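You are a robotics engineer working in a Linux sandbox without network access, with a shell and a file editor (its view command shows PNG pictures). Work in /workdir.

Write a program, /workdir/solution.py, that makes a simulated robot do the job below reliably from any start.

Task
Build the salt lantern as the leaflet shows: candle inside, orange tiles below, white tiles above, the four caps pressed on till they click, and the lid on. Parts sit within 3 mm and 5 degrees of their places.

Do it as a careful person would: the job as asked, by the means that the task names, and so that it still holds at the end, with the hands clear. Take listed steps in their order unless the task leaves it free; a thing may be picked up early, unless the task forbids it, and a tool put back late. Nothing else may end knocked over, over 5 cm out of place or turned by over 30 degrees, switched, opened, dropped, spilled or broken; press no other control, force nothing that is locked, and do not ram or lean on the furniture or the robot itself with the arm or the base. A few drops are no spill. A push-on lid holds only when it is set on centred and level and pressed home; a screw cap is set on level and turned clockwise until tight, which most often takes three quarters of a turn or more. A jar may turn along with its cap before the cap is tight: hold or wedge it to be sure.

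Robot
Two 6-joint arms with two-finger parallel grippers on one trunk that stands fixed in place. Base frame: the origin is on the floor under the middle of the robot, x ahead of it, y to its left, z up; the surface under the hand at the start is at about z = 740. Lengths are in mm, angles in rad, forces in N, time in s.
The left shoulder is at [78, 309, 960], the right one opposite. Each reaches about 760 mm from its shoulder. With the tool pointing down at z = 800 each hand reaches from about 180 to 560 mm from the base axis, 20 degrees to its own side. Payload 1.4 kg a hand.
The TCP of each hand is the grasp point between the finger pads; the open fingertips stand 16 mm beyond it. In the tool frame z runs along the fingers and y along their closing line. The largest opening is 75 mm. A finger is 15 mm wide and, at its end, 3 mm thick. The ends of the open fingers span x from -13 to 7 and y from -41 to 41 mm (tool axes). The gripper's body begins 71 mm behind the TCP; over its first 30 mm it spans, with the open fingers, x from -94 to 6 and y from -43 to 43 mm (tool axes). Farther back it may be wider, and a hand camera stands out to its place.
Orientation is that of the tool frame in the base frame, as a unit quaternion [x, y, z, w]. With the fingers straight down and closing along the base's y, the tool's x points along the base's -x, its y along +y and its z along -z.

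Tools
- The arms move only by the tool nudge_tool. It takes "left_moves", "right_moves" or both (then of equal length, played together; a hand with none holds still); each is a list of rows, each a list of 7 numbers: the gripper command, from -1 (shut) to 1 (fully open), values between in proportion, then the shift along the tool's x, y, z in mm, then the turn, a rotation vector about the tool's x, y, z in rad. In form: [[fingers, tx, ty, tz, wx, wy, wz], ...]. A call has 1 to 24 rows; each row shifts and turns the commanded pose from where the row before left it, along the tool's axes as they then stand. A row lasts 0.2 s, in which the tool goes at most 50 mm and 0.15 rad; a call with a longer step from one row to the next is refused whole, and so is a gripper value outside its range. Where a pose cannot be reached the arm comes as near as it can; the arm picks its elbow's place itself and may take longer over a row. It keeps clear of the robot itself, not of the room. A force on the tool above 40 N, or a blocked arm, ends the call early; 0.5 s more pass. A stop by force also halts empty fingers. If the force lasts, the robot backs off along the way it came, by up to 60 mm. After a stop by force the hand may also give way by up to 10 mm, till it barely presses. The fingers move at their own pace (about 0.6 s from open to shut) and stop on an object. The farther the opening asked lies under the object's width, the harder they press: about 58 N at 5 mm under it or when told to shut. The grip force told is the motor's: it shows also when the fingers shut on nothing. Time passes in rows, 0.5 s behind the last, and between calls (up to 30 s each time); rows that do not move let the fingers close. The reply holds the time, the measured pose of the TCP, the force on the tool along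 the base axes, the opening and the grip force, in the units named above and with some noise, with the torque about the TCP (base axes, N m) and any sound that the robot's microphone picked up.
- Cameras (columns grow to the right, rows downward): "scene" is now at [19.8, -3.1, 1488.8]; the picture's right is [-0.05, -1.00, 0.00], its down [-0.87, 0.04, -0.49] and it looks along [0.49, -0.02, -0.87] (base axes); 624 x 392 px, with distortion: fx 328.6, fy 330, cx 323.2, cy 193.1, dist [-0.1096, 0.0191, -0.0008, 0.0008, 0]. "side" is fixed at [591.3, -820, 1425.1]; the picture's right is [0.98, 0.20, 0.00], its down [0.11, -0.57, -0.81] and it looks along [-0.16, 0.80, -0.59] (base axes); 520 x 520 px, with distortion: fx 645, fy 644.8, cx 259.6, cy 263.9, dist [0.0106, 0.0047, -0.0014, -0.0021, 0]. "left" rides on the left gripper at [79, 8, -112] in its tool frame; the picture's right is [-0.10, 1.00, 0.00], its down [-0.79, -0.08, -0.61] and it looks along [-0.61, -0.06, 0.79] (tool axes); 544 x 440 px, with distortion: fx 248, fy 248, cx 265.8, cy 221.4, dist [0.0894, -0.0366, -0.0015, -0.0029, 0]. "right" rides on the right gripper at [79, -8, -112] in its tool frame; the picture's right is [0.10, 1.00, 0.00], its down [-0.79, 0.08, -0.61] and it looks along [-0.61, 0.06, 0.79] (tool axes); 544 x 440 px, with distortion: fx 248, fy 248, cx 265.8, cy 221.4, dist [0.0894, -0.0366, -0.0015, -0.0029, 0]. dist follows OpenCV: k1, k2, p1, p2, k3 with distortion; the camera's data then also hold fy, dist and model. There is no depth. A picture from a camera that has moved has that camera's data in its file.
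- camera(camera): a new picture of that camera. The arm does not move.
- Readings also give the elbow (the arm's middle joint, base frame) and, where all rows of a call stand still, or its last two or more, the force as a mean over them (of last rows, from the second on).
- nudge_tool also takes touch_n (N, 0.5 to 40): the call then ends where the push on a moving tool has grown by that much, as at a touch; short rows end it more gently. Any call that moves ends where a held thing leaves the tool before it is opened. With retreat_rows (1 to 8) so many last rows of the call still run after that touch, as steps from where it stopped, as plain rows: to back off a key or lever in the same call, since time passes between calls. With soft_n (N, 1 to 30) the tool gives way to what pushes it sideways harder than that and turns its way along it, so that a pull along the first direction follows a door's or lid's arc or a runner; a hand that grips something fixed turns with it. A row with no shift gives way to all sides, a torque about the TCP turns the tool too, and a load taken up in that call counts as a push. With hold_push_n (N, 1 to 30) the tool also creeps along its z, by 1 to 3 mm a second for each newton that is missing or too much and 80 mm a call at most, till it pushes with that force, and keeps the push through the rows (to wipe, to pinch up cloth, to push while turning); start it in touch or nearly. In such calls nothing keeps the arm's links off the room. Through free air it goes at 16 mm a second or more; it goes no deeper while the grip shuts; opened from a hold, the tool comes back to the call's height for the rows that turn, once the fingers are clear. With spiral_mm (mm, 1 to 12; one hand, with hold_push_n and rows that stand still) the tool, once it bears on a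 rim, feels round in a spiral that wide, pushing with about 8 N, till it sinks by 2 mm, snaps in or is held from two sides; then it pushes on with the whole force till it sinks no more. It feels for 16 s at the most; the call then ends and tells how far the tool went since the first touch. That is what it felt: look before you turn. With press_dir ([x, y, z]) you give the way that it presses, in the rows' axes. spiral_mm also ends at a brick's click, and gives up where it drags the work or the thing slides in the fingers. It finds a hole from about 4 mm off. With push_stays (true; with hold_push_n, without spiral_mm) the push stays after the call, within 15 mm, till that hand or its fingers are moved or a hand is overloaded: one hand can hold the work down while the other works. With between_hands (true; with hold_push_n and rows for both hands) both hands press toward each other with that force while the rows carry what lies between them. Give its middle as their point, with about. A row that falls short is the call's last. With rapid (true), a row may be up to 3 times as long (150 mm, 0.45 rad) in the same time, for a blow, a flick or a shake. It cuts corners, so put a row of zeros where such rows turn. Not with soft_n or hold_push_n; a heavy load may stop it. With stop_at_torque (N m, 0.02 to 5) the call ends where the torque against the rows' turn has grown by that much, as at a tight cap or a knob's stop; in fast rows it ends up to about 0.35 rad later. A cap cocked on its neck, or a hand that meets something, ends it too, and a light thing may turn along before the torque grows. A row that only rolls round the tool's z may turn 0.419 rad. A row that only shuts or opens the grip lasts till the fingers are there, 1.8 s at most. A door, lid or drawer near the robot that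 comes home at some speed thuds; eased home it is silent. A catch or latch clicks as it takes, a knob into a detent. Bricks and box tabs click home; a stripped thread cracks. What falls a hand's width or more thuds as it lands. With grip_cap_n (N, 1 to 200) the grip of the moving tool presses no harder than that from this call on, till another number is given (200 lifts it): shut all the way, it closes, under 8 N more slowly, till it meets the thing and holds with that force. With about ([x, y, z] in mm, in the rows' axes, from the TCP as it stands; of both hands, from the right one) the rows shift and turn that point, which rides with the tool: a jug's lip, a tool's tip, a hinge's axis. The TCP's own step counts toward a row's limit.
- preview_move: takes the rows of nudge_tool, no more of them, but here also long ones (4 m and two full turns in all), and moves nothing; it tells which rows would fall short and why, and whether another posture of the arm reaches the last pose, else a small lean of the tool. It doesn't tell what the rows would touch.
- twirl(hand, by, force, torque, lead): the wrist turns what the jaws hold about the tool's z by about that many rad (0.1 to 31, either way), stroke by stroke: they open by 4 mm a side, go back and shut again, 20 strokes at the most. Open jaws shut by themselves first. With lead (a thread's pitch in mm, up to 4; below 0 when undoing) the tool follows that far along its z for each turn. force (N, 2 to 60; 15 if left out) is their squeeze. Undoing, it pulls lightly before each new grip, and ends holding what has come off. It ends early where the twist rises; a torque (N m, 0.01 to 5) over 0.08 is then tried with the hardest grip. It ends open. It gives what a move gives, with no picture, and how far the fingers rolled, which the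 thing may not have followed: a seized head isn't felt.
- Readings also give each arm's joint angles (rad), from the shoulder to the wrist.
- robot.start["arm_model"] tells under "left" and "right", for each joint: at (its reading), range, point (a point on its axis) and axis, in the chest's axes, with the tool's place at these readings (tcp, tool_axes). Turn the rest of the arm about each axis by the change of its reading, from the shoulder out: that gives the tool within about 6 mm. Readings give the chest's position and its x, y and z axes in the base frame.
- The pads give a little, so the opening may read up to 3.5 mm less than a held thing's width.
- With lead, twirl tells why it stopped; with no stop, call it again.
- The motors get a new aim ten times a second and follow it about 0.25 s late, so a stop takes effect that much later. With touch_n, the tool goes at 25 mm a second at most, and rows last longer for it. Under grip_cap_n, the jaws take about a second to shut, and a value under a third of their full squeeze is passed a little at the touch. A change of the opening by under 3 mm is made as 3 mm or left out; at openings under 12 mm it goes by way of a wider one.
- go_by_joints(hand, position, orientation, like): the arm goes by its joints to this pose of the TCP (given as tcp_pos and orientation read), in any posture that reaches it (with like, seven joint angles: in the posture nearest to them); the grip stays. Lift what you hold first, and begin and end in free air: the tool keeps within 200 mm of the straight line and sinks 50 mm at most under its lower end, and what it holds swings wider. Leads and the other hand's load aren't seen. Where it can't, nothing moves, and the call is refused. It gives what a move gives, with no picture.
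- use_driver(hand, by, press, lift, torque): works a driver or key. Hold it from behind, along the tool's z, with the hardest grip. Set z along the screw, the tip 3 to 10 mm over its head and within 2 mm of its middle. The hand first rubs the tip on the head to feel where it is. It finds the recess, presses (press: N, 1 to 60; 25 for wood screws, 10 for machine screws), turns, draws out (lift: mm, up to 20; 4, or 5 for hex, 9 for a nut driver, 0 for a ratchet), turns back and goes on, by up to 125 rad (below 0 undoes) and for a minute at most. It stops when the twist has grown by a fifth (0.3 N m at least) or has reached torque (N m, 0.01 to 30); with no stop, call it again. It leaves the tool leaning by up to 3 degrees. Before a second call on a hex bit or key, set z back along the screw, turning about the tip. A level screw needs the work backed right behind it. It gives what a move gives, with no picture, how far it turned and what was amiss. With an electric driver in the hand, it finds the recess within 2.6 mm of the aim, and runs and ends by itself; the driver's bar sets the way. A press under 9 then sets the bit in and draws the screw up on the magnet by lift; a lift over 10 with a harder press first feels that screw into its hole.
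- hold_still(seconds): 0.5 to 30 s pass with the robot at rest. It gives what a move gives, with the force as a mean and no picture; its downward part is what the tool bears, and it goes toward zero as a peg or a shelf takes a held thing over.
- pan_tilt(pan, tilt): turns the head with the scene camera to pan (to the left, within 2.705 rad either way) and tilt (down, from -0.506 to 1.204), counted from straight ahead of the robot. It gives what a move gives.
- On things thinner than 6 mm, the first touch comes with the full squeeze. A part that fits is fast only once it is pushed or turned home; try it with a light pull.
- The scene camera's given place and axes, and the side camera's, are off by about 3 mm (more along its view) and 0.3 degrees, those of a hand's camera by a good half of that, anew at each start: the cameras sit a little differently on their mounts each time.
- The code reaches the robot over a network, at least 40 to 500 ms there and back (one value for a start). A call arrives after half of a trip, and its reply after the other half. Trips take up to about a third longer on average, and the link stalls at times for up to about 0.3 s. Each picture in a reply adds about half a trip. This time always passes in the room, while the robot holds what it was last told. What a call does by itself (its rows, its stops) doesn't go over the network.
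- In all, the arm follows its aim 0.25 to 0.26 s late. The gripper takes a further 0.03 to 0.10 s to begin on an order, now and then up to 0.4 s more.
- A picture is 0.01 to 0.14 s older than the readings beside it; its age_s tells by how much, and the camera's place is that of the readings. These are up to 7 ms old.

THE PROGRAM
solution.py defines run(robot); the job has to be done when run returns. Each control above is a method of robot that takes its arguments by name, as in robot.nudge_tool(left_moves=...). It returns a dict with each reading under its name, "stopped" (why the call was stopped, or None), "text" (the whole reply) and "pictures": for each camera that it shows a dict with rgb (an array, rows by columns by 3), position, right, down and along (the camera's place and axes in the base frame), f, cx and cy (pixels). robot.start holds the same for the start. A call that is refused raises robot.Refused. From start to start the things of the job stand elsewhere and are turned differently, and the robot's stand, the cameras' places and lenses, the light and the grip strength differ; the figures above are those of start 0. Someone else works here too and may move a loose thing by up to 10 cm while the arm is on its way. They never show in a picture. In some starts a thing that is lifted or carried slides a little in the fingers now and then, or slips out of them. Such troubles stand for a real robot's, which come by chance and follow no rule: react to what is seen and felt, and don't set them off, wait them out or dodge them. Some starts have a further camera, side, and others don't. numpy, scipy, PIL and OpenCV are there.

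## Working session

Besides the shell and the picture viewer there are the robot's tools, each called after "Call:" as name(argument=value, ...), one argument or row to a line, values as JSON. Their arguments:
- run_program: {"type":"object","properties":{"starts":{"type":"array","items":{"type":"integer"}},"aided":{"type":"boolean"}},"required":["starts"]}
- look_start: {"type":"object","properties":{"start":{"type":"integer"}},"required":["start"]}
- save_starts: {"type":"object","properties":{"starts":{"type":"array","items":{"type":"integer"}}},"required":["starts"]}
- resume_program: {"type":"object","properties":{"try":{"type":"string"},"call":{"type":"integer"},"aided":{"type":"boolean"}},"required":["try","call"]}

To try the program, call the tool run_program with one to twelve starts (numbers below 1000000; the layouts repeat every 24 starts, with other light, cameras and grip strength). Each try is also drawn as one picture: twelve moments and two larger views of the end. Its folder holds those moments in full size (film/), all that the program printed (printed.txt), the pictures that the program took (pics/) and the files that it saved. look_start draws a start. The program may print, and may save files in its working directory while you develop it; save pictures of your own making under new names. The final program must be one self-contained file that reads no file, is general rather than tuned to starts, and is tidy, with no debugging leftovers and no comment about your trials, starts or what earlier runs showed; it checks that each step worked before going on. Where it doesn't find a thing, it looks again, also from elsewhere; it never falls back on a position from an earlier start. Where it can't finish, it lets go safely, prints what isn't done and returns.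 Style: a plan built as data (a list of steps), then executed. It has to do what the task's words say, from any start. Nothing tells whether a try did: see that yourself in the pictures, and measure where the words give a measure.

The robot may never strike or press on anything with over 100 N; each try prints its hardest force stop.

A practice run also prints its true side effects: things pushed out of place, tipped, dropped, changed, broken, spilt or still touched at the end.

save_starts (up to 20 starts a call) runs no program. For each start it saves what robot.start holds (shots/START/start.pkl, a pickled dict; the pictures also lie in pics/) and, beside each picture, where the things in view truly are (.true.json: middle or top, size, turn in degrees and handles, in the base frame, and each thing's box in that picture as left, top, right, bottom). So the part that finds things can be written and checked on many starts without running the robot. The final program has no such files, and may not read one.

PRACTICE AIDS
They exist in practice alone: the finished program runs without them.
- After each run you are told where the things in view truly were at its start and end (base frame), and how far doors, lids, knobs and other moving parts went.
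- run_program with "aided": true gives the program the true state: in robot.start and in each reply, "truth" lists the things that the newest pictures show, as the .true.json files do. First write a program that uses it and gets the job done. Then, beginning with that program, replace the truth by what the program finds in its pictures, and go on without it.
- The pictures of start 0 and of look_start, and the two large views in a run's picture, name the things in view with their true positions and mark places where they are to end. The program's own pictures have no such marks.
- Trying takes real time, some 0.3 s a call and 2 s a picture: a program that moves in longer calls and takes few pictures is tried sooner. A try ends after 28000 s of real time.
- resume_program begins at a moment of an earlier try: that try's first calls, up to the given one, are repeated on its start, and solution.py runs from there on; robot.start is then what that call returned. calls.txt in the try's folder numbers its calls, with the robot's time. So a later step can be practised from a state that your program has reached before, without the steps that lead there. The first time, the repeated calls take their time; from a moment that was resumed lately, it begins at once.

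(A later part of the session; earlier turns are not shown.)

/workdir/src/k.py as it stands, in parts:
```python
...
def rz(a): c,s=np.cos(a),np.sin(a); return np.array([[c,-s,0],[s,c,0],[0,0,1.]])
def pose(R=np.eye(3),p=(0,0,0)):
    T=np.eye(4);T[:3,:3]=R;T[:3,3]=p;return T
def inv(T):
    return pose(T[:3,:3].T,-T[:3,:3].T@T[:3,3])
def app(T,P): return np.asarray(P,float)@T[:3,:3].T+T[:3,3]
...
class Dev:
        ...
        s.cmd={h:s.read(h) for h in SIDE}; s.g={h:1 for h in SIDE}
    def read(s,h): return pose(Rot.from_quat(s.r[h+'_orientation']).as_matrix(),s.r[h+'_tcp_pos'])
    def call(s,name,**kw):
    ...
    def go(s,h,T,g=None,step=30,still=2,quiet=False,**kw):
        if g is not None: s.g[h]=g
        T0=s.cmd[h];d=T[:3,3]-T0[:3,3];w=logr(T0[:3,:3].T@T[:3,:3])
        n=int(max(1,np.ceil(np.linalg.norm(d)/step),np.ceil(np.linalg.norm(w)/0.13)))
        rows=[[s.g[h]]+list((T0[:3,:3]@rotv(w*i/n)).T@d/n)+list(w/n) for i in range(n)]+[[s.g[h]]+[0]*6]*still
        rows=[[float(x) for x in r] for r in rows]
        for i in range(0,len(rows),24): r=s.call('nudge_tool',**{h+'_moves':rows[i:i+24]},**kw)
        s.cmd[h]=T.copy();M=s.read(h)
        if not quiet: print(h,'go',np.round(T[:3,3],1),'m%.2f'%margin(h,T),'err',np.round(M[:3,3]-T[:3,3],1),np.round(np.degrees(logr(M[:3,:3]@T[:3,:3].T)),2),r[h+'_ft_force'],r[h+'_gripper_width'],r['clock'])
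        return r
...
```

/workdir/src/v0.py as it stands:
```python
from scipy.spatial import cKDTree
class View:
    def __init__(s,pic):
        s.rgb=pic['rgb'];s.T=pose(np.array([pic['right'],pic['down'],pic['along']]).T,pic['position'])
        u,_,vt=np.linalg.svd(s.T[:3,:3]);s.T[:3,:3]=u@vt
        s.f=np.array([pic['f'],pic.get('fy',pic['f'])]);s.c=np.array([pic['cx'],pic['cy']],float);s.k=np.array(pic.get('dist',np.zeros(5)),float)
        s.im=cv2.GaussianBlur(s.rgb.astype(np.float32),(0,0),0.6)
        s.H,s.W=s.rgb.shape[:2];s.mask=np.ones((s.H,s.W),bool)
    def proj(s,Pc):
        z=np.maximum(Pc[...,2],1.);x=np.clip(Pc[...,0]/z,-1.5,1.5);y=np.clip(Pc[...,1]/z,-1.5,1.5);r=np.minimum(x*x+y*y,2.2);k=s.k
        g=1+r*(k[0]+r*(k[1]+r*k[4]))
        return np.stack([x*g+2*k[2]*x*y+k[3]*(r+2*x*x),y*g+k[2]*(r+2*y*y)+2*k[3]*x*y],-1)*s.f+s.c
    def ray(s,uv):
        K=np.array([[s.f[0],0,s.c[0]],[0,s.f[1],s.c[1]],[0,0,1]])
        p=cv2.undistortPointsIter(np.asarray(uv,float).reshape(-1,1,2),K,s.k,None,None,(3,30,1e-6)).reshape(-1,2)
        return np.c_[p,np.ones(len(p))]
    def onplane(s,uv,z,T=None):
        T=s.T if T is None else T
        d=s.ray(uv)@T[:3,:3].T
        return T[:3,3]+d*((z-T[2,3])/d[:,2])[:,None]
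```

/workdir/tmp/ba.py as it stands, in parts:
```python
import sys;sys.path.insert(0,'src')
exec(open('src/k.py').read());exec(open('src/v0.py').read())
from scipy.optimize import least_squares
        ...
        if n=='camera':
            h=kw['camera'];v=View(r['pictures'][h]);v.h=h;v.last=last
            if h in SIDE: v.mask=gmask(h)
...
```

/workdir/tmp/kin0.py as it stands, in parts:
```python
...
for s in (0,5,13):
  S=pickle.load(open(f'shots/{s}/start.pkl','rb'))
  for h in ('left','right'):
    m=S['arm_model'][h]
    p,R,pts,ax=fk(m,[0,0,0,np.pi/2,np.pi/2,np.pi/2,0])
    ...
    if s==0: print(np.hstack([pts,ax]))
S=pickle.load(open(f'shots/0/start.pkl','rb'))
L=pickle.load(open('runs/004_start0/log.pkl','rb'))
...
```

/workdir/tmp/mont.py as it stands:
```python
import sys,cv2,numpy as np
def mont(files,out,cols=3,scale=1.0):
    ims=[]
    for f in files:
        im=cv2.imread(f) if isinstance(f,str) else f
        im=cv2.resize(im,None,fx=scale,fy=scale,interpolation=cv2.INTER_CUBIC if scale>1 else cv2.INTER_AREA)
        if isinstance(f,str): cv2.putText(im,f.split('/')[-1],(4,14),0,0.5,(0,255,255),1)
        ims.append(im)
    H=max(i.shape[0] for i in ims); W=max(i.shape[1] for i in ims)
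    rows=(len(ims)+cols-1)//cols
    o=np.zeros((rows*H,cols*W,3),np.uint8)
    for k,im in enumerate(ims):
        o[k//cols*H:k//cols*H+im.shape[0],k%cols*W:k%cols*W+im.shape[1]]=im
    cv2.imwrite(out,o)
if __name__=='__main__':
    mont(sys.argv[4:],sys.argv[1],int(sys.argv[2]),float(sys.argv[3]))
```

View /workdir/tmp/a.png

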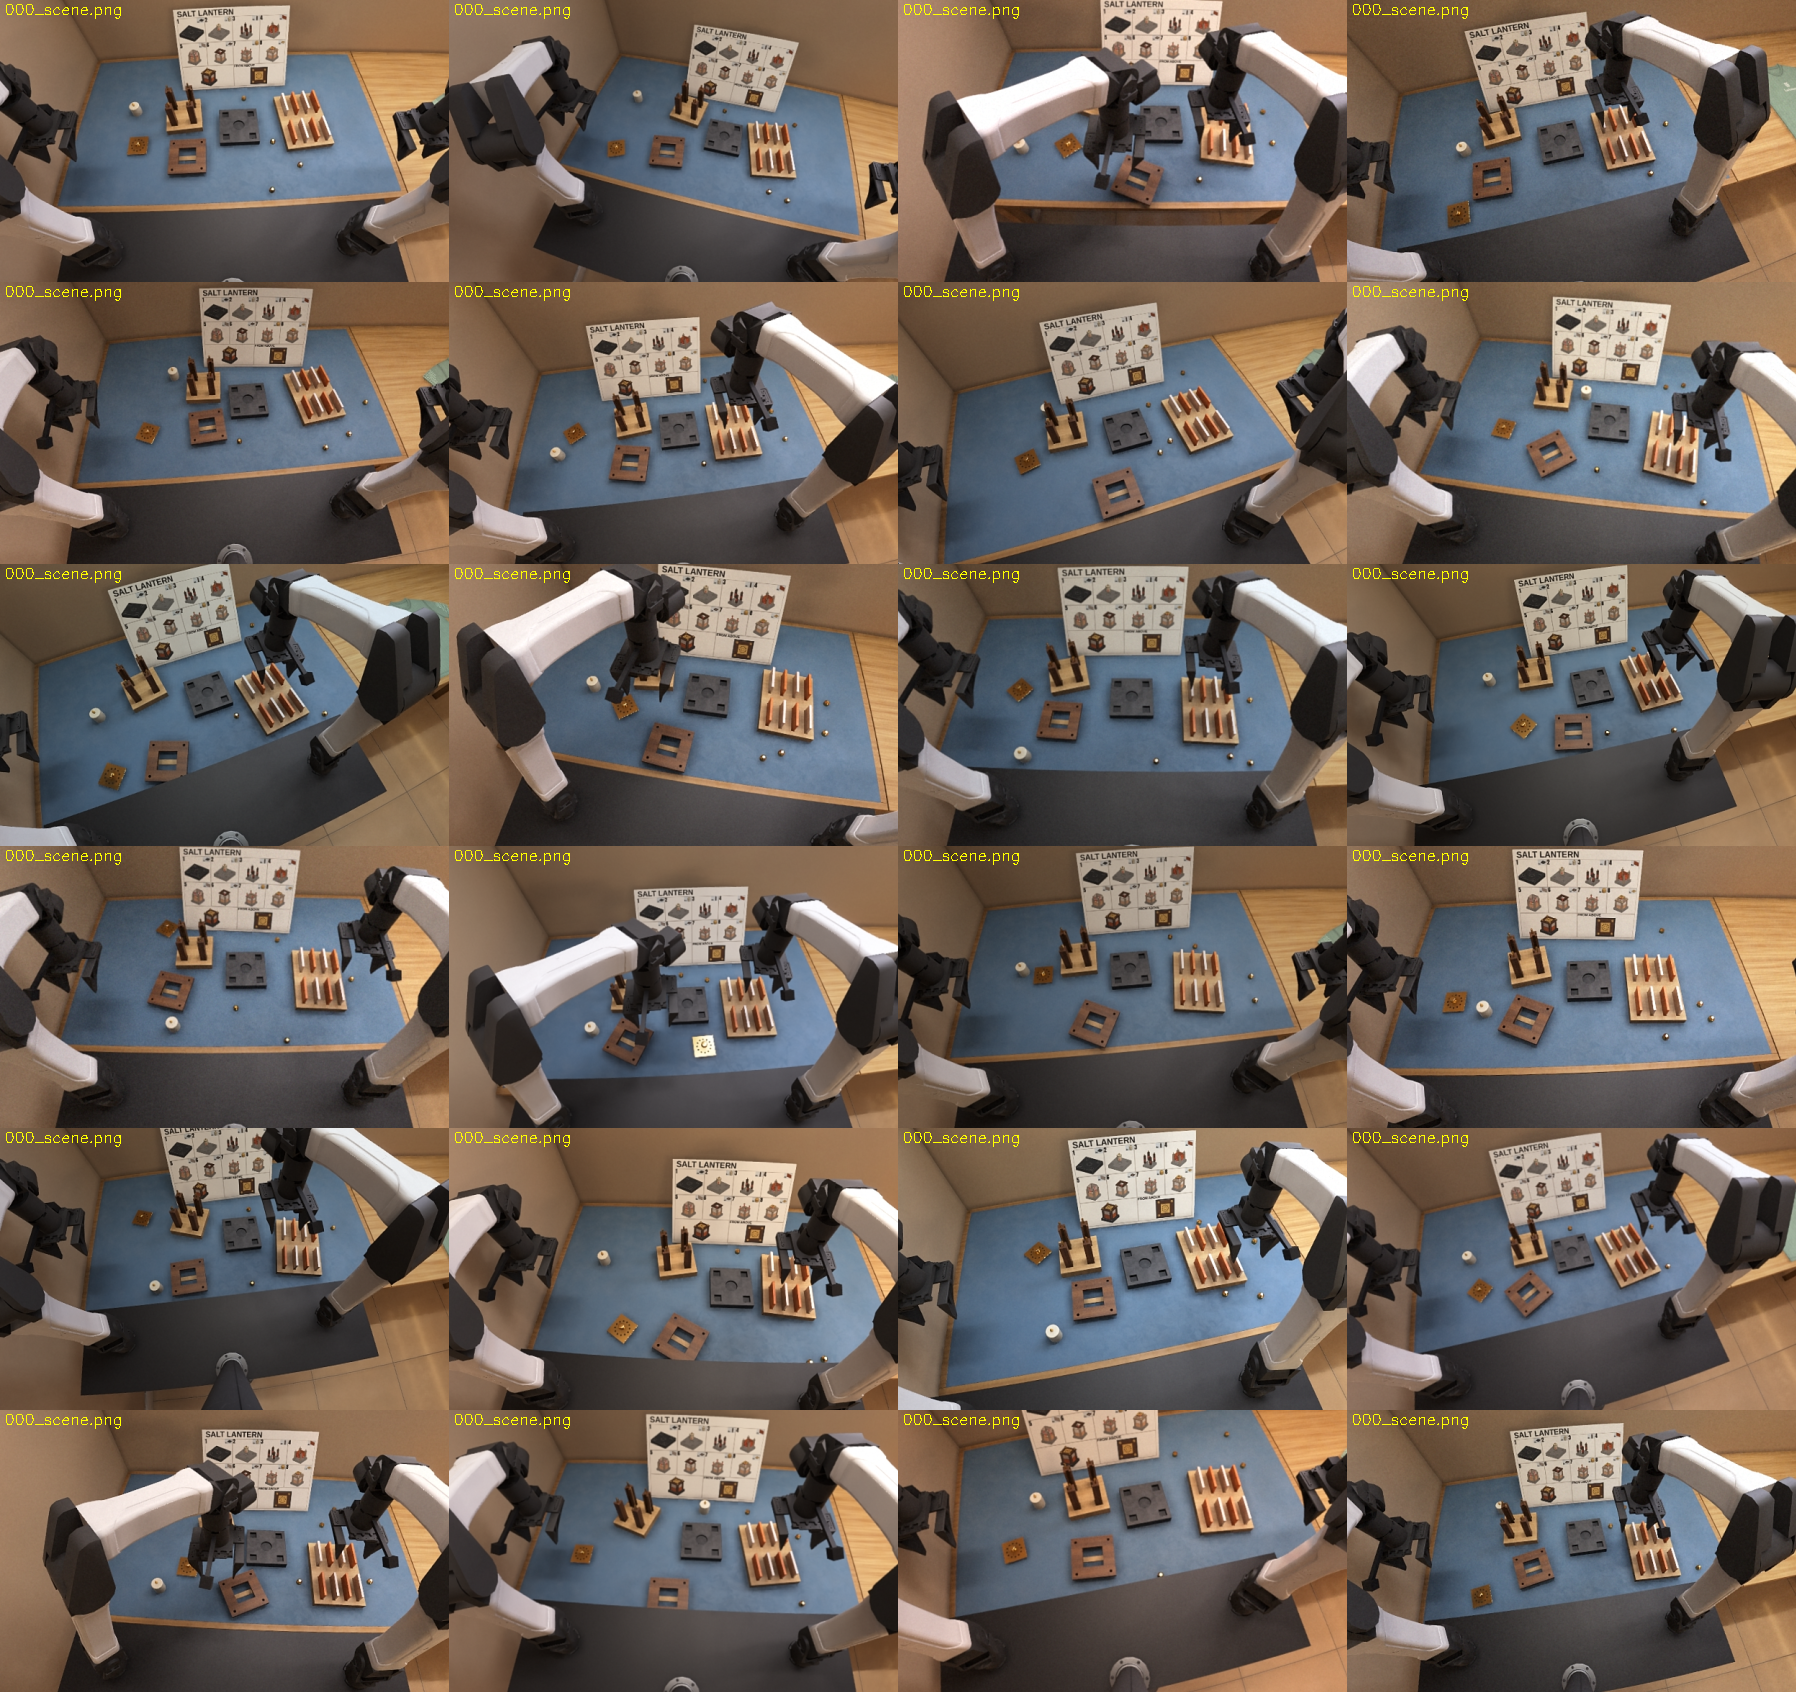

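```bash
cd /workdir && cat > tmp/t.py <<'EOF'
import sys;sys.path.insert(0,'tmp')
exec(open('src/k.py').read());exec(open('src/v0.py').read())
from mont import mont
np.set_printoptions(precision=0,suppress=True,linewidth=170)
ims=[]
for s in (0,4,6,9,17,21,22,13):
    S=pickle.load(open(f'shots/{s}/start.pkl','rb'));v=View(S['pictures']['scene'])
    X,Y=np.meshgrid(np.arange(900,50,-3.),np.arange(750,-750,-3.),indexing='ij')
    uv=v.proj(app(inv(v.T),np.stack([X,Y,X*0+740],-1))).astype(np.float32)
    im=cv2.remap(v.rgb[...,::-1].copy(),uv[...,0],uv[...,1],cv2.INTER_LINEAR)
    for x in range(100,900,100): cv2.line(im,(0,(900-x)//3),(8,(900-x)//3),(0,255,0));cv2.putText(im,str(x),(10,(900-x)//3+4),0,.35,(0,255,0))
    for y in range(-700,800,100): cv2.line(im,((750-y)//3,0),((750-y)//3,284 if y in(500,600) else 8),(0,255,0));cv2.putText(im,str(y//100),((750-y)//3-4,20),0,.35,(0,255,0))
    ims.append(im)
mont(ims,'tmp/a.png',3,1.1)
S=pickle.load(open('shots/0/start.pkl','rb'));a=View(S['pictures']['side'])
for z in(880,900,919,930): print(z,a.onplane([[180,122],[181,160],[79,113]],z).ravel())
S=pickle.load(open('shots/22/start.pkl','rb'));a=View(S['pictures']['scene'])
for z in(880,900,919,930): print(z,a.onplane([[526,200],[572,327],[300,240]],z).ravel())
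print(S['arm_model']['left'])
EOF
python3 tmp/t.py
```

```text
880 [183. 381. 880. 236. 215. 880. -40. 382. 880.]
900 [198. 337. 900. 249. 177. 900. -17. 338. 900.]
919 [213. 295. 919. 261. 141. 919.   5. 296. 919.]
930 [221. 271. 930. 268. 120. 930.  18. 272. 930.]
880 [ 148. -421.  880.  -80. -415.  880.  162.   -3.  880.]
900 [ 143. -408.  900.  -78. -402.  900.  156.   -3.  900.]
919 [ 138. -395.  919.  -75. -389.  919.  152.   -3.  919.]
930 [ 136. -387.  930.  -73. -381.  930.  149.   -4.  930.]
{'at': [-0.26826, 0.11694, 0.0, 1.77797, 1.25524, 1.58982, -0.26896], 'range': [[-2.58309, 3.01942], [-1.53589, 2.05949], [0.0, 0.0], [0.03491, 3.05433], [-1.53589, 1.53589], [0.03491, 3.10669], [-2.05949, 2.05949]], 'point': [[60.0, 300.0, -40.9], [79.3, 305.3, 0.0], [79.3, 305.3, 0.0], [109.0, 313.4, 262.2], [351.4, 380.0, 241.1], [388.8, 390.4, 166.7], [350.3, 380.5, 131.8]], 'axis': [[0.0, 0.0, -1.0], [-0.265, 0.9643, 0.0], [0.0, 0.0, 0.0], [-0.265, 0.9643, 0.0], [-0.265, 0.9643, 0.0], [0.9642, 0.265, -0.0086], [0.0133, -0.0161, 0.9998]], 'slides': [False, False, False, False, False, False, False], 'tcp': [304.5, 382.6, 1.4], 'tool_axes': [[-0.9999, 0.0007, 0.0133], [0.0009, 0.9999, 0.0161], [-0.0133, 0.0161, -0.9998]]}
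```

View /workdir/tmp/a.png

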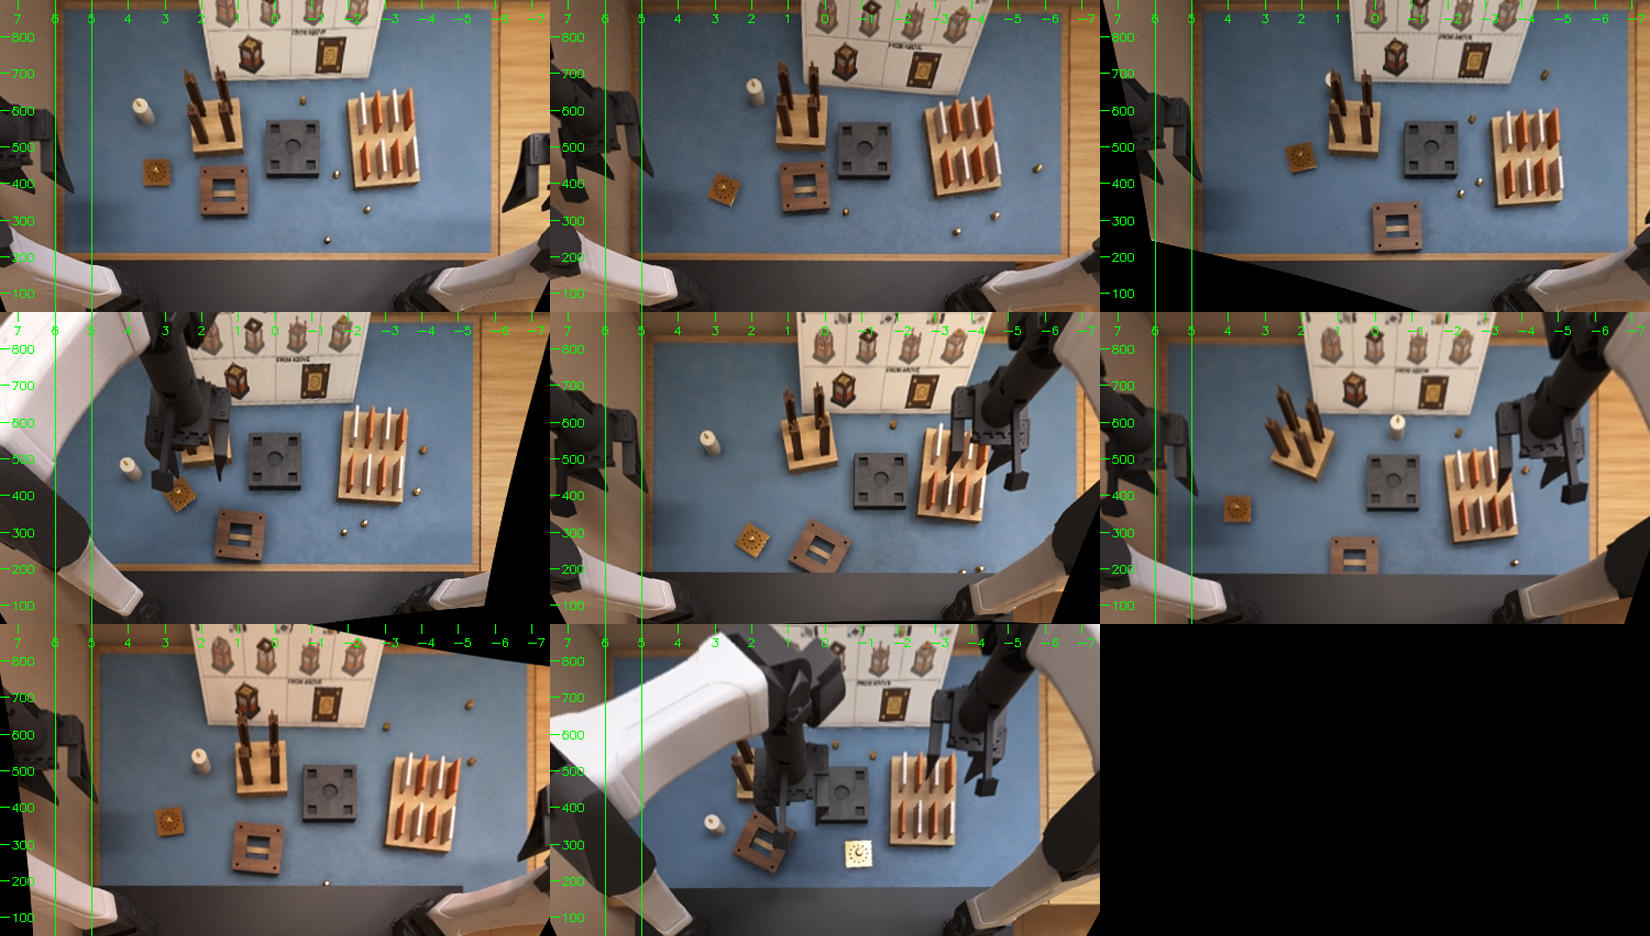

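```bash
cd /workdir && cat > tmp/t.py <<'EOF'
import sys,json;sys.path.insert(0,'tmp')
exec(open('src/k.py').read());exec(open('src/v0.py').read())
np.set_printoptions(precision=2,suppress=True,linewidth=170)
def feat(rgb):
    l=np.log(rgb.astype(np.float32)+6);return np.stack([l.mean(-1),l[...,2]-l[...,0],l[...,1]-(l[...,0]+l[...,2])/2],-1)
R={}
for s in range(24):
    S=pickle.load(open(f'shots/{s}/start.pkl','rb'));v=View(S['pictures']['scene']);F=feat(v.im)
    def at(P):
        uv=np.round(v.proj(app(inv(v.T),np.array(P,float)))).astype(int);return F[np.clip(uv[:,1],0,v.H-1),np.clip(uv[:,0],0,v.W-1)]
    X,Y=np.meshgrid(np.arange(220,620,10.),np.arange(-500,450,10.));f=at(np.c_[X.ravel(),Y.ravel(),X.ravel()*0+740]);f=f[f[:,1]>np.percentile(f[:,1],60)];m=np.median(f,0)
    R.setdefault('mat',[]).append(m);R.setdefault('matsd',[]).append(f.std(0))
    T=json.load(open(f'shots/{s}/pics/000_scene.true.json'))['things']
    ti=[t for t in T if 'tile' in t['name']]
    for t in T:
        n=t['name'];To=pose(rz(np.radians(t['yaw'])),[*t['centre'][:2],t['foot_top_z'][0]])
        P={'battery candle':[(a*10,b*10,43) for a in(1,-1) for b in(1,-1)],'grooved post':[(0,0,z) for z in(30,50,70,90)],'orange salt tile':[(x,0,48) for x in(-20,0,20)],'white salt tile':[(x,0,48) for x in(-20,0,20)],'walnut top frame':[(46,0,11),(0,46,11),(-46,0,11),(0,-46,11)],'brass lantern lid':[(a*27,b*27,7) for a in(1,-1) for b in(1,-1)],'brass cap':[(a*3,b*3,8) for a in(1,-1) for b in(1,-1)]}[n]
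        R.setdefault(n,[]).append(np.median(at(app(To,P)),0)-m)
    if len(ti)==8:
        c=np.mean([t['centre'] for t in ti],0);To=pose(rz(np.radians(ti[0]['yaw'])),[*c[:2],765]);R.setdefault('rack',[]).append(np.median(at(app(To,[(-108,y,0) for y in(-60,-30,0,30,60)])),0)-m)
        print(s,''.join(t['name'][0] for t in sorted(ti,key=lambda t:tuple(np.round(app(inv(To),t['centre'])[:2]/10)))),end='; ')
print()
for k,x in R.items(): x=np.array(x);print(k,len(x),np.percentile(x,10,0),np.median(x,0),np.percentile(x,90,0))
L=pickle.load(open('runs/005_start0/log.pkl','rb'))
for n,kw,r in L:
    if n=='camera':
        v=View(r['pictures'][kw['camera']]);F=feat(v.im).reshape(-1,3);f=F[F[:,1]>.25];print(kw['camera'][0],np.median(f,0),end=' ')
v=View(L[0][2]['pictures']['scene']);F=feat(v.im);print('\nmat',F[250,300],'base',F[180,315],F[190,330],'paper',F[100,310],F[30,380],'plate',F[330,300],'edge',F[284,300],'wall',F[50,150])
EOF
python3 tmp/t.py
```

```text
0 wowoowow; 1 wowoowow; 2 wowoowow; 3 wowoowow; 4 wowoowow; 5 wowoowow; 6 wowoowow; 7 wowoowow; 8 wowoowow; 9 wowoowow; 10 wowoowow; 11 wowoowow; 12 wowoowow; 13 wowoowow; 14 wowoowow; 15 wowoowow; 16 wowoowow; 17 wowoowow; 18 wowoowow; 19 wowoowow; 20 wowoowow; 21 wowoowow; 22 wowoowow; 23 wowoowow; 
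mat 24 [ 4.65  0.3  -0.  ] [4.75 0.34 0.01] [4.84 0.39 0.02]
matsd 24 [0.14 0.01 0.01] [0.16 0.02 0.01] [0.18 0.02 0.01]
battery candle 24 [ 0.14 -0.6   0.  ] [ 0.49 -0.56  0.01] [ 0.57 -0.48  0.02]
grooved post 96 [-1.62 -1.39 -0.07] [-1.22 -1.19 -0.03] [-0.82 -0.67  0.02]
orange salt tile 96 [-0.6  -1.67 -0.08] [ 0.18 -1.08 -0.04] [ 0.39 -0.59 -0.  ]
white salt tile 96 [-0.19 -0.75 -0.05] [ 0.6  -0.49 -0.02] [ 0.76 -0.38  0.  ]
walnut top frame 24 [-0.35 -0.99 -0.07] [-0.22 -0.91 -0.06] [-0.09 -0.8  -0.05]
brass lantern lid 24 [-0.56 -1.53  0.05] [-0.42 -1.32  0.1 ] [-0.19 -0.95  0.14]
brass cap 24 [-1.37 -1.03 -0.03] [-0.32 -0.6   0.03] [ 0.08 -0.46  0.07]
rack 24 [ 0.14 -0.84  0.  ] [ 0.32 -0.81  0.01] [ 0.4  -0.77  0.03]
l [ 4.78  0.27 -0.  ] l [ 4.74  0.27 -0.  ] l [4.77 0.27 0.  ] l [4.82 0.26 0.  ] l [4.84 0.27 0.  ] l [ 5.07  0.29 -0.01] l [ 5.12  0.28 -0.01] l [ 5.08  0.28 -0.01] l [ 4.99  0.27 -0.  ] l [ 4.95  0.27 -0.  ] l [ 4.97  0.27 -0.  ] l [ 4.88  0.28 -0.  ] l [5.   0.28 0.  ] l [ 4.97  0.28 -0.  ] l [ 4.9   0.28 -0.  ] l [ 4.89  0.27 -0.01] l [ 4.83  0.28 -0.01] l [ 4.76  0.28 -0.  ] l [ 4.63  0.28 -0.  ] l [4.73 0.26 0.  ] l [ 4.86  0.27 -0.01] r [4.76 0.32 0.01] r [4.81 0.33 0.01] r [4.91 0.33 0.01] r [4.69 0.33 0.01] r [4.62 0.33 0.01] r [4.7  0.35 0.01] r [4.64 0.34 0.01] r [4.57 0.34 0.01] r [4.77 0.34 0.  ] r [4.64 0.34 0.  ] s [4.77 0.31 0.01] s [4.81 0.41 0.01] 
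mat [4.92 0.31 0.01] base [ 4.49 -0.06 -0.03] [ 4.59 -0.06 -0.02] paper [ 5.31 -0.17  0.01] [ 5.33 -0.17  0.01] plate [ 4.38 -0.08 -0.02] edge [ 5.04 -0.55  0.02] wall [ 4.42 -0.59  0.02]
```

```bash
cd /workdir && mkdir -p old && mv src/k.py src/v0.py old/ && rm tmp/V.pkl tmp/V2.pkl && cat > src/a_geom.py <<'EOF'
"""Builds the salt lantern: candle, posts, orange and white tiles, frame, caps and lid.

Every part has an edge model. Each picture is fitted with these models, and one Kalman
filter holds the poses of the parts together with the errors of the arms and cameras.
Lengths are in mm, and poses are 4 x 4 matrices in the base frame unless told otherwise.
"""
import itertools
from dataclasses import dataclass, field
from types import SimpleNamespace

import cv2
import numpy as np
from scipy.spatial import cKDTree
from scipy.spatial.transform import Rotation

TABLE = 740.0
MAT = 1.3                       # the mat hides this much of whatever stands on it
DEG = np.pi / 180
SIDES = {"left": 1, "right": -1}
CORNERS = ((-1, -1), (1, -1), (1, 1), (-1, 1))
X, Y, Z = 0, 1, 2


class Trouble(Exception):
    """A step can't go on the way it was planned."""


# ---------------------------------------------------------------- geometry

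def shift(x=0.0, y=0.0, z=0.0):
    pose = np.eye(4)
    pose[:3, 3] = x, y, z
    return pose


def turn(axis, angle):
    """Rotation about X, Y or Z; an array of angles gives an array of poses."""
    angle = np.asarray(angle, float)
    pose = np.zeros(angle.shape + (4, 4)) + np.eye(4)
    i, j = (axis + 1) % 3, (axis + 2) % 3
    pose[..., i, i] = pose[..., j, j] = np.cos(angle)
    pose[..., j, i] = np.sin(angle)
    pose[..., i, j] = -np.sin(angle)
    return pose


def spot(x, y, z, yaw=0.0):
    return shift(x, y, z) @ turn(Z, yaw)


def to_pose(vector):
    """Pose from a shift and a rotation vector."""
    pose = shift(*vector[:3])
    pose[:3, :3] = cv2.Rodrigues(np.array(vector[3:], float))[0]
    return pose


def to_vector(pose):
    return np.r_[pose[:3, 3], Rotation.from_matrix(pose[:3, :3]).as_rotvec()]


def inverse(pose):
    return np.linalg.inv(pose)


def apply(pose, points):
    return np.asarray(points, float) @ pose[:3, :3].T + pose[:3, 3]


def yaw_of(pose):
    return np.arctan2(pose[1, 0], pose[0, 0])


def lean_of(pose):
    return np.arccos(np.clip(pose[2, 2], -1, 1))


def adjoint(pose):
    """Carries a small motion (shift, turn) from a pose's own axes to its parent's."""
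    out = np.zeros((6, 6))
    out[:3, :3] = out[3:, 3:] = pose[:3, :3]
    out[:3, 3:] = np.cross(pose[:3, 3], pose[:3, :3].T).T
    return out


def spread(*values):
    """Six standard deviations, given in mm and degrees."""
    return np.array(values, float) * [1, 1, 1, DEG, DEG, DEG]


def between(start, end, count):
    """Poses along the straight way from start (left out) to end."""
    swing = to_vector(inverse(start) @ end)[3:]
    travel = end[:3, 3] - start[:3, 3]
    return np.array([shift(*travel * t) @ start @ to_pose(np.r_[0, 0, 0, swing * t])
                     for t in np.arange(1, count + 1) / count])


# ---------------------------------------------------------------- kinematics

DOWN = np.diag([-1.0, 1, -1, 1])
WRIST_TO_TCP = shift(44, 0, 166.3)
UPPER_ARM, FOREARM, WRIST = 264.0, (245.0, 60.0), 74.0
LOWER_LIMITS = np.array([-2.583, -1.535, 0.24, -1.535, 0.035, -2.059])
UPPER_LIMITS = np.array([3.019, 2.059, 3.054, 1.535, 3.106, 2.059])


def pointing(heading, tilt):
    """Tool pointing down, then tilted so that the fingers reach out toward the heading."""
    return turn(Z, heading) @ turn(Y, -tilt) @ DOWN


def links(side, q):
    """Frames of the six joints and of the tool."""
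    s, q = SIDES[side], np.moveaxis(np.asarray(q, float), -1, 0)
    steps = (shift(60, 300 * s, 960) @ turn(Z, -s * q[0]),
             shift(20) @ turn(Y, q[1]),
             shift(z=UPPER_ARM) @ turn(Y, q[2] - np.pi / 2),
             shift(FOREARM[0], 0, FOREARM[1]) @ turn(Y, q[3] - np.pi / 2),
             shift(z=-WRIST) @ turn(X, s * (q[4] - np.pi / 2)),
             turn(Z, s * q[5]),
             DOWN @ WRIST_TO_TCP)
    return list(itertools.accumulate(steps, np.matmul))


def tool_pose(side, q):
    return links(side, q)[-1]


def joint_angles(side, pose):
    """Joint angles for one or many tool poses; NaN where a pose is out of reach."""
    s = SIDES[side]
    wrist = pose @ inverse(WRIST_TO_TCP) @ DOWN
    x, y, z = np.moveaxis(wrist[..., :3, 3] - [60, 300 * s, 960], -1, 0)
    azimuth = np.arctan2(y, x)
    m = turn(Z, -azimuth) @ wrist
    pitch = np.arctan2(m[..., 0, 2], m[..., 2, 2])
    out, up = np.hypot(x, y) - 20 + WRIST * np.sin(pitch), z + WRIST * np.cos(pitch)
    fore = np.hypot(*FOREARM)
    cos = (out ** 2 + up ** 2 - UPPER_ARM ** 2 - fore ** 2) / (2 * UPPER_ARM * fore)
    bend = np.arccos(np.where(abs(cos) <= 1, cos, np.nan))
    shoulder = np.arctan2(out, up) - np.arctan2(fore * np.sin(bend), UPPER_ARM + fore * cos)
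    elbow = bend + np.arctan2(FOREARM[1], FOREARM[0])
    return np.stack([-s * azimuth, shoulder, elbow, pitch + np.pi - shoulder - elbow,
                     np.pi / 2 - s * np.arcsin(np.clip(m[..., 1, 2], -1, 1)),
                     s * np.arctan2(m[..., 1, 0], m[..., 1, 1])], -1)


def joint_room(q):
    """How far the joints are from their nearest limit, in rad; -1 if out of reach."""
    return np.nan_to_num(np.minimum(q - LOWER_LIMITS, UPPER_LIMITS - q).min(-1), nan=-1.0)


def joint_twists(side, q):
    """Columns: the tool's motion (about the base's origin) for a turn of each joint."""
    s, frames = SIDES[side], links(side, q)
    axes = np.array([sign * frame[:3, axis] for frame, axis, sign
                     in zip(frames, (Z, Y, Y, Y, X, Z), (-s, 1, 1, 1, s, s))])
    return np.c_[np.cross([frame[:3, 3] for frame in frames[:6]], axes), axes].T


def joint_torques(twists, point, force):
    """Joint torques (N m) from a force (N) at a point."""
    return twists.T @ np.r_[force, np.cross(point, force)] / 1000


def gravity_torques(side, q, load):
    """Rough joint torques from the arm's own weight and a load (kg) in the fingers."""
    frames, twists = links(side, q), joint_twists(side, q)
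    masses = ((1, 1.2, (0, 0, 130)), (2, 1.0, (130, 0, 40)), (3, 0.4, (0, 0, -50)),
              (6, 0.8, (-35, 0, -110)), (6, load, (0, 0, 0)))
    return sum(joint_torques(twists, apply(frames[link], centre), (0, 0, -9.8 * mass))
               * (np.arange(6) <= link) for link, mass, centre in masses)
EOF
cat > src/b_shapes.py <<'EOF'


# ---------------------------------------------------------------- shapes

SOCKET, SOCKET_FLOOR, RECESS_FLOOR, BASE_TOP = 47.0, 15.0, 19.0, 27.0
POST_LENGTH, PIN_TOP, PIN = 117.0, 138.0, 49.0
TILE_HEIGHT, FRAME_HEIGHT, PLUG_HEIGHT = 52.0, 11.0, 6.0
FRAME_SEAT = SOCKET_FLOOR + POST_LENGTH
FRAME_TOP = FRAME_SEAT + FRAME_HEIGHT


def rectangle(a, b, x=0.0, y=0.0):
    return np.array(CORNERS) * [a, b] + [x, y]


def circle(radius, x=0.0, y=0.0, count=24):
    angles = np.arange(count) * 2 * np.pi / count
    radius *= 1 + (np.pi / count) ** 2 / 3
    return np.c_[x + radius * np.cos(angles), y + radius * np.sin(angles)]


def ring(outline, z):
    points = np.c_[outline, np.full(len(outline), z)]
    return np.stack([points, np.roll(points, -1, 0)], 1)


def uprights(outline, low, high):
    return np.array([[(x, y, low), (x, y, high)] for x, y in outline], float)


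def prism(outline, low, high):
    return [ring(outline, low), ring(outline, high), uprights(outline, low, high)]


def box(a, b, low, high, x=0.0, y=0.0):
    return (x - a, y - b, low), (x + a, y + b, high)


def four_ways(a, b, low, high, x, y):
    """A box and its three copies, a quarter turn apart."""
    return [box(a, b, low, high, x, y), box(b, a, low, high, -y, x),
            box(a, b, low, high, -x, -y), box(b, a, low, high, y, -x)]


class Shape:
    """A part in its own axes, with the origin in the middle of its foot.

    edges are what a camera sees of it; boxes and rods (x, y, radius, low, high) are
    what it hides; bulk is the boxes that a hand keeps clear of.
    """

    def __init__(self, colour, edges, boxes=(), rods=(), bulk=None, mass=0.0):
        self.colour, self.mass = colour, mass
        self.edges = np.concatenate(edges)
        self.boxes = np.array(boxes, float).reshape(-1, 2, 3)
        self.rods = np.array(rods, float).reshape(-1, 5)
        if bulk is None:
            bulk = list(boxes) + [box(r, r, low, high, x, y) for x, y, r, low, high in rods]
        self.bulk = np.array(bulk, float)
        self.low, self.high = self.bulk[:, 0].min(0), self.bulk[:, 1].max(0)
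        self.centre = (self.low + self.high) / 2
        self.skin = np.concatenate([box_points(*corners, 11) for corners in self.bulk])

    def edges_from(self, eye):
        """The fixed edges and the outlines that the rods show to an eye."""
        edges = [self.edges]
        for x, y, radius, low, high in self.rods[self.rods[:, 4] - self.rods[:, 3] > 7]:
            away = eye[:2] - (x, y)
            angles = (np.arctan2(away[1], away[0]) + np.array([1, -1])
                      * np.arccos(min(1, radius / (np.linalg.norm(away) + 1e-6))))
            sides = np.c_[x + radius * np.cos(angles), y + radius * np.sin(angles)]
            edges.append(uprights(sides, low + 1, high - 1))
        return np.concatenate(edges)

    def depth(self, eye, rays, skin=0.15):
        """How far each unit ray from the eye runs before it enters the part."""
        slope = 1 / np.where(abs(rays) < 1e-9, 1e-9, rays)
        a = (self.boxes[:, None, 0] + skin - eye) * slope
        b = (self.boxes[:, None, 1] - skin - eye) * slope
        enter, leave = list(np.minimum(a, b).max(2)), list(np.maximum(a, b).min(2))
        for x, y, radius, low, high in self.rods:
            away = eye[:2] - (x, y)
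            flat, along = (rays[:, :2] ** 2).sum(1) + 1e-12, rays[:, :2] @ away
            root = np.sqrt(np.maximum(along ** 2 - flat * (away @ away - (radius - 2 * skin) ** 2), 0))
            a, b = (low + skin - eye[2]) * slope[:, 2], (high - skin - eye[2]) * slope[:, 2]
            enter.append(np.maximum((-along - root) / flat, np.minimum(a, b)))
            leave.append(np.minimum((-along + root) / flat, np.maximum(a, b)))
        enter, leave = np.array(enter), np.array(leave)
        return np.where((enter < leave) & (leave > 0), enter, np.inf).min(0)


def box_points(low, high, gap):
    """Points on the faces of a box."""
    axes = [np.linspace(a, b, int(np.ceil((b - a) / gap)) + 1) for a, b in zip(low, high)]
    points = np.stack(np.meshgrid(*axes), -1).reshape(-1, 3)
    return points[((points == low) | (points == high)).any(1)]


def base_shape():
    sockets = [rectangle(11.55, 11.55, a * SOCKET, b * SOCKET) for a, b in CORNERS]
    edges = prism(rectangle(69.9, 69.9), 0, BASE_TOP) + [ring(circle(20), BASE_TOP)]
    edges += [ring(circle(20), RECESS_FLOOR)] + [ring(socket, BASE_TOP) for socket in sockets]
    boxes = [box(69.9, 69.9, 0, SOCKET_FLOOR)] + four_ways(5.675, 69.9, 0, BASE_TOP, 64.225, 0)
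    boxes += four_ways(24.95, 35.45, 0, BASE_TOP, 44.95, 0) + four_ways(3, 3, 0, BASE_TOP, 17.3, 17.3)
    return Shape("slate", edges, boxes, bulk=[box(70, 70, 0, BASE_TOP)])


def post_shape():
    w, g, d = 10.85, 4.5, 6.0
    outline = [(-w, -w), (w, -w), (w, -g), (d, -g), (d, g), (w, g),
               (w, w), (g, w), (g, d), (-g, d), (-g, w), (-w, w)]
    boxes = [((x0, y0, 0), (x1, y1, POST_LENGTH)) for x0, y0, x1, y1
             in ((-w, -w, d, d), (-w, -w, w, -g), (-w, -w, -g, w), (g, g, w, w))]
    return Shape("walnut", prism(outline, 0, POST_LENGTH) + [ring(circle(2.2, -2, -2, 8), PIN_TOP)],
                 boxes, [(-2, -2, 3, POST_LENGTH, PIN_TOP)],
                 [box(11, 11, 0, POST_LENGTH), box(3, 3, POST_LENGTH, PIN_TOP, -2, -2)], mass=0.04)


def frame_shape():
    edges = prism(rectangle(63, 63), 0, FRAME_HEIGHT) + prism(rectangle(30, 30), 0, FRAME_HEIGHT)[:2]
    edges += [ring(circle(4.1, a * PIN, b * PIN, 12), FRAME_HEIGHT) for a, b in CORNERS]
    return Shape("walnut", edges, four_ways(16.5, 63, 0, FRAME_HEIGHT, 46.5, 0), mass=0.09)


def lid_shape():
    dots = [ring(circle(2.54, x, y, 8), 7.4) for x, y in circle(22.1, count=12)]
    return Shape("brass", [ring(rectangle(34.9, 34.9), 7.4), ring(circle(9.3), 28.4)] + dots,
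                 [box(34.9, 34.9, PLUG_HEIGHT, 7.4), box(29, 29, 0, PLUG_HEIGHT)],
                 [(0, 0, 10, 17, 28.4)], mass=0.2)


def block_shape(colour, a, b, height, mass=0.0):
    return Shape(colour, prism(rectangle(a, b), 0, height), [box(a, b, 0, height)], mass=mass)


SHAPES = {
    "base": base_shape(),
    "holder": block_shape("wood", 65, 65, 28.9),
    "rack": block_shape("wood", 114.9, 84.9, 25),
    "post": post_shape(),
    "orange tile": block_shape("orange", 39.9, 3.7, TILE_HEIGHT, 0.07),
    "white tile": block_shape("white", 39.9, 3.7, TILE_HEIGHT, 0.07),
    "frame": frame_shape(),
    "lid": lid_shape(),
    "candle": Shape("white", [ring(circle(19), 0), ring(circle(19), 43.4)],
                    rods=[(0, 0, 19, 0, 43.4), (0, 0, 4, 43.4, 50), (0, 0, 3, 50, 56.9)],
                    bulk=[box(19, 19, 0, 44), box(4, 4, 44, 62)], mass=0.04),
    "cap": Shape("brass", [ring(circle(9, count=16), 0), ring(circle(9, count=16), 11.9),
                           ring(circle(4, count=12), 17)],
                 rods=[(0, 0, 9, 0, 11.9), (0, 0, 6.5, 11.9, 14.5), (0, 0, 4, 14.5, 17)],
                 bulk=[box(9, 9, 0, 17)], mass=0.03),
}

# A finger in slices along the tool's z: z, near x, far x, thickness.
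FINGER = np.array([(16, 5, -7, 2.5), (10, 7, -13, 3), (0, 8, -20, 5), (-15, 9, -31, 9),
                   (-51, 10, -56, 25), (-71, 10, -70, 25)], float)
PALM = (-94, -50, -101), (10, 50, -71)


def finger_slices(width):
    """Corner points of each slice of each finger, in the tool's axes."""
    return np.array([[[(x, sign * (width / 2 + y), z) for x in (near, far) for y in (0, thick)]
                      for z, near, far, thick in FINGER] for sign in (1, -1)])


def hand_spheres(side, width):
    """The hand as spheres (x, y, z, radius) in the tool's axes."""
    points = [box_points(*PALM, 13)]
    for z in (16, 10, 4, -3, -11, -20, -30, -40, -51, -61):
        near, far, thick = (np.interp(-z, -FINGER[:, 0], FINGER[:, i]) for i in (1, 2, 3))
        points += [[(x, sign * (width / 2 + y), z)] for sign in (1, -1) for y in (0, thick)
                   for x in np.linspace(far, near, int((near - far) / 9) + 2)]
    points.append([(10, y, -60) for y in np.linspace(-10, width / 2, 6)])
    points = np.concatenate(points)
    camera = np.array([86, 8 * SIDES[side], -121])
    bar = [(*(camera + t * ((-10, 0, -135) - camera)), 7) for t in np.linspace(0.2, 1, 8)]
    wrist = [(-44, 0, z, 42) for z in (-120, -160, -200)]
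    return np.r_[np.c_[points, np.zeros(len(points))], [(*camera, 18)], bar, wrist]
EOF
cat > src/c_vision.py <<'EOF'


# ---------------------------------------------------------------- pictures

# Ranges of brightness, blueness and greenness (logarithms), counted from the mat's own.
COLOURS = {
    "mat": [((-9, 9), (-0.18, 9), (-9, 9))],
    "slate": [((-1.4, 0.1), (-0.58, -0.2), (-9, 9))],
    "wood": [((-0.2, 0.8), (-1.3, -0.55), (-0.04, 0.1))],
    "walnut": [((-2.5, 0.15), (-1.7, -0.55), (-0.2, 0.01))],
    "brass": [((-2.5, 0.6), (-9, -0.4), (0.015, 9)), ((0.3, 9), (-9, -0.3), (-9, 9))],
    "white": [((-0.15, 9), (-0.85, -0.25), (-9, 9))],
    "orange": [((-1.5, 0.5), (-9, -0.95), (-9, 0.04))],
}
COLOUR_SOFTNESS = (0.25, 0.12, 0.04)
DIRECTIONS = 8


class View:
    """One picture, with its lens and what can be read from its pixels."""

    def __init__(self, name, picture):
        self.name, self.rgb = name, picture["rgb"]
        u, _, vt = np.linalg.svd(np.array([picture[k] for k in ("right", "down", "along")]).T)
        self.given = shift(*picture["position"])
        self.given[:3, :3] = u @ vt
        self.focal = np.array([picture["f"], picture.get("fy", picture["f"])], float)
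        self.middle = np.array([picture["cx"], picture["cy"]], float)
        self.lens = np.array(picture.get("dist", np.zeros(5)), float)
        self.size = np.array(self.rgb.shape[1::-1])
        self.smooth = cv2.GaussianBlur(self.rgb.astype(np.float32), (0, 0), 0.7)
        self.clear = np.zeros(self.rgb.shape[:2], np.uint8)
        self.clear[4:-4, 4:-4] = 1
        grain = abs(self.smooth[:, 2:] - self.smooth[:, :-2])[::3, ::3] / 2
        self.grain = float(np.median(np.linalg.norm(grain, axis=2)))
        self.tones, self.maps = None, {}

    def project(self, points):
        """Pixels of points that are given in the camera's axes."""
        flat = np.clip(points[..., :2] / np.maximum(points[..., 2:], 1), -1.6, 1.6)
        x, y = flat[..., 0], flat[..., 1]
        r = np.minimum(x * x + y * y, 2.2)
        k1, k2, p1, p2, k3 = self.lens
        gain = 1 + r * (k1 + r * (k2 + r * k3))
        return np.stack([x * gain + 2 * p1 * x * y + p2 * (r + 2 * x * x),
                         y * gain + p1 * (r + 2 * y * y) + 2 * p2 * x * y], -1) * self.focal + self.middle

    def pick(self, image, pixels):
        """Values of an image at pixels; those outside take the border's value."""
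        index = np.clip(pixels + 0.5, 0, self.size - 1).astype(np.int32)
        return image[index[..., 1], index[..., 0]]

    def cover(self, points, margin, image=None):
        """Blanks out the convex hull of points in the camera's axes."""
        image = self.clear if image is None else image
        hull = cv2.convexHull(np.round(self.project(points)).astype(np.int32))
        cv2.fillConvexPoly(image, hull, 0)
        cv2.polylines(image, [hull], True, 0, 2 * margin + 1)

    def learn_mat(self, camera):
        """Takes the mat's colour from the pixels that look onto the table."""
        logs = np.log(self.smooth + 6)
        tones = np.stack([logs.mean(2), logs[..., 2] - logs[..., 0],
                          logs[..., 1] - (logs[..., 0] + logs[..., 2]) / 2], -1)
        table = np.mgrid[200:700:8, -550:450:8, TABLE:TABLE + 1].reshape(3, -1).T
        pixels = self.project(apply(inverse(camera), table))
        seen = self.pick(tones, pixels[self.pick(self.clear, pixels) > 0])
        seen = seen if len(seen) > 200 else tones[::4, ::4].reshape(-1, 3)
        self.tones = tones - np.median(seen[seen[:, 1] > np.percentile(seen[:, 1], 92) - 0.07], 0)

    def colour(self, name):
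        """Map of how well each pixel fits a colour, from 0 to 1."""
        if name not in self.maps:
            self.maps[name] = np.max([np.prod(
                [np.clip(0.5 + np.minimum(self.tones[..., i] - low, high - self.tones[..., i]) / soft, 0, 1)
                 for i, ((low, high), soft) in enumerate(zip(ranges, COLOUR_SOFTNESS))], 0)
                for ranges in COLOURS[name]], 0).astype(np.float32)
        return self.maps[name]

    def contrast(self, slope, brightness):
        """How surely a slope of colour is an edge, from 0 to 1."""
        return np.clip((slope - 2 * self.grain) / (1.5 + 2 * self.grain + 0.06 * brightness), 0, 1)

    def edge_maps(self, radius):
        """For each direction, how much of an edge lies within a radius of each pixel."""
        if 0 not in self.maps:
            dx, dy = (cv2.Sobel(self.smooth, -1, i, 1 - i, scale=0.125) for i in (1, 0))
            xx, xy, yy = ((a * b).sum(2) for a, b in ((dx, dx), (dx, dy), (dy, dy)))
            strength = self.contrast(np.sqrt(xx + yy) * 0.7, self.smooth.mean(2)) * self.clear
            angles = (np.arange(DIRECTIONS) * np.pi / DIRECTIONS).astype(np.float32)
            self.maps[0] = [strength * ((xx * c * c + 2 * xy * c * s + yy * s * s) / (xx + yy + 1e-6)) ** 5
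                            for c, s in zip(np.cos(angles), np.sin(angles))]
        if radius not in self.maps:
            disc = cv2.getStructuringElement(cv2.MORPH_ELLIPSE, (radius // 2 * 2 + 1,) * 2)
            near = [cv2.GaussianBlur(cv2.dilate(m.astype(np.float32), disc), (0, 0), 0.6 * radius)
                    for m in self.maps[0]]
            self.maps[radius] = np.array([m - 0.5 * cv2.blur(m, (12 + 4 * radius,) * 2) for m in near])
        return self.maps[radius]

    def nearest_edges(self, pixels, normals, reach):
        """Distance along each normal to the picture's best edge, and that edge's contrast."""
        steps = np.arange(-reach - 1, reach + 1.01, 0.5)
        line = pixels[:, None] + normals[:, None] * steps[:, None]
        along = (normals[:, ::-1] * [1, -1])[:, None]
        colours = sum(cv2.remap(self.smooth, (line + along * k).astype(np.float32), None,
                                cv2.INTER_CUBIC, borderMode=cv2.BORDER_REPLICATE)
                      for k in (-1.2, 0, 1.2)) / 3
        slope = np.linalg.norm(colours[:, 2:] - colours[:, :-2], axis=2)
        before, peak, after = slope[:, :-2], slope[:, 1:-1], slope[:, 2:]
        contrast = self.contrast(peak, colours[:, 2:-2].mean(2)) * (peak > before) * (peak >= after)
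        liking = (contrast + 0.002 * peak * (contrast > 0)) * np.exp(-(steps[2:-2] / reach) ** 2)
        best = np.arange(len(pixels)), liking.argmax(1)
        bend = np.minimum(before[best] - 2 * peak[best] + after[best], -1e-6)
        offset = steps[2:-2][best[1]] + np.clip(0.25 * (before[best] - after[best]) / bend, -0.5, 0.5)
        return offset, contrast[best]


def depth_in(scene, camera, points):
    """Distance from the camera to the first part on the way toward each point."""
    rays = points / np.linalg.norm(points, axis=1, keepdims=True)
    depth = np.full(len(points), np.inf)
    for shape, pose in scene:
        local = inverse(pose) @ camera
        centre = apply(inverse(local), shape.centre)
        near = np.linalg.norm(np.cross(rays, centre), axis=1) < np.linalg.norm(shape.high - shape.low) / 2 + 1
        if near.any():
            depth[near] = np.minimum(depth[near], shape.depth(local[:3, 3], rays[near] @ local[:3, :3].T))
    return depth


def edge_samples(view, camera, models, scene, gap=3.5):
    """Points on the visible edges of models (shape, pose), with the scene in the way."""
    found = []
    for index, (shape, pose) in enumerate(models):
        edges = apply(pose, shape.edges_from(apply(inverse(pose), camera[:3, 3])))
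        edges[..., 2] = np.maximum(edges[..., 2], TABLE + MAT)
        on_mat = edges[..., 2].max(1) < TABLE + MAT + 0.5
        edges = apply(inverse(camera), edges)
        ends = view.project(edges)
        counts = np.clip(np.round(np.linalg.norm(ends[:, 1] - ends[:, 0], axis=1) / gap), 1, 90).astype(int)
        edge = np.repeat(np.arange(len(edges)), counts)
        part = (np.arange(len(edge)) - (np.cumsum(counts) - counts)[edge] + 0.5) / counts[edge]
        runs = (edges[:, 1] - edges[:, 0])[edge]
        found.append((np.full(len(edge), index), edge + 1000 * index,
                      edges[edge, 0] + runs * part[:, None], runs, on_mat[edge]))
    owner, edge, points, runs, on_mat = (np.concatenate(column) for column in zip(*found))
    pixels = view.project(points)
    keep = (points[:, 2] > 30) & (view.pick(view.clear, pixels) > 0)
    keep[keep] = depth_in(scene, camera, points[keep]) > np.linalg.norm(points[keep], axis=1)
    normals = (view.project(points + runs * 1e-3) - pixels)[:, ::-1] * [1, -1]
    normals /= np.linalg.norm(normals, axis=1, keepdims=True) + 1e-12

    kept = np.flatnonzero(keep)
    a, b = kept[cKDTree(pixels[kept]).query_pairs(4.5, output_type="ndarray")].T
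    apart = pixels[a] - pixels[b]
    across = abs((apart * normals[a]).sum(1))
    crowded = ((edge[a] != edge[b]) & (abs((normals[a] * normals[b]).sum(1)) > 0.8) & (across > 0.6)
               & (across < 2.8) & (across > 0.35 * np.linalg.norm(apart, axis=1)))
    sharp = np.ones(len(keep), bool)
    sharp[a[crowded]] = sharp[b[crowded]] = False

    s = SimpleNamespace(owner=owner[keep], points=points[keep], pixels=pixels[keep],
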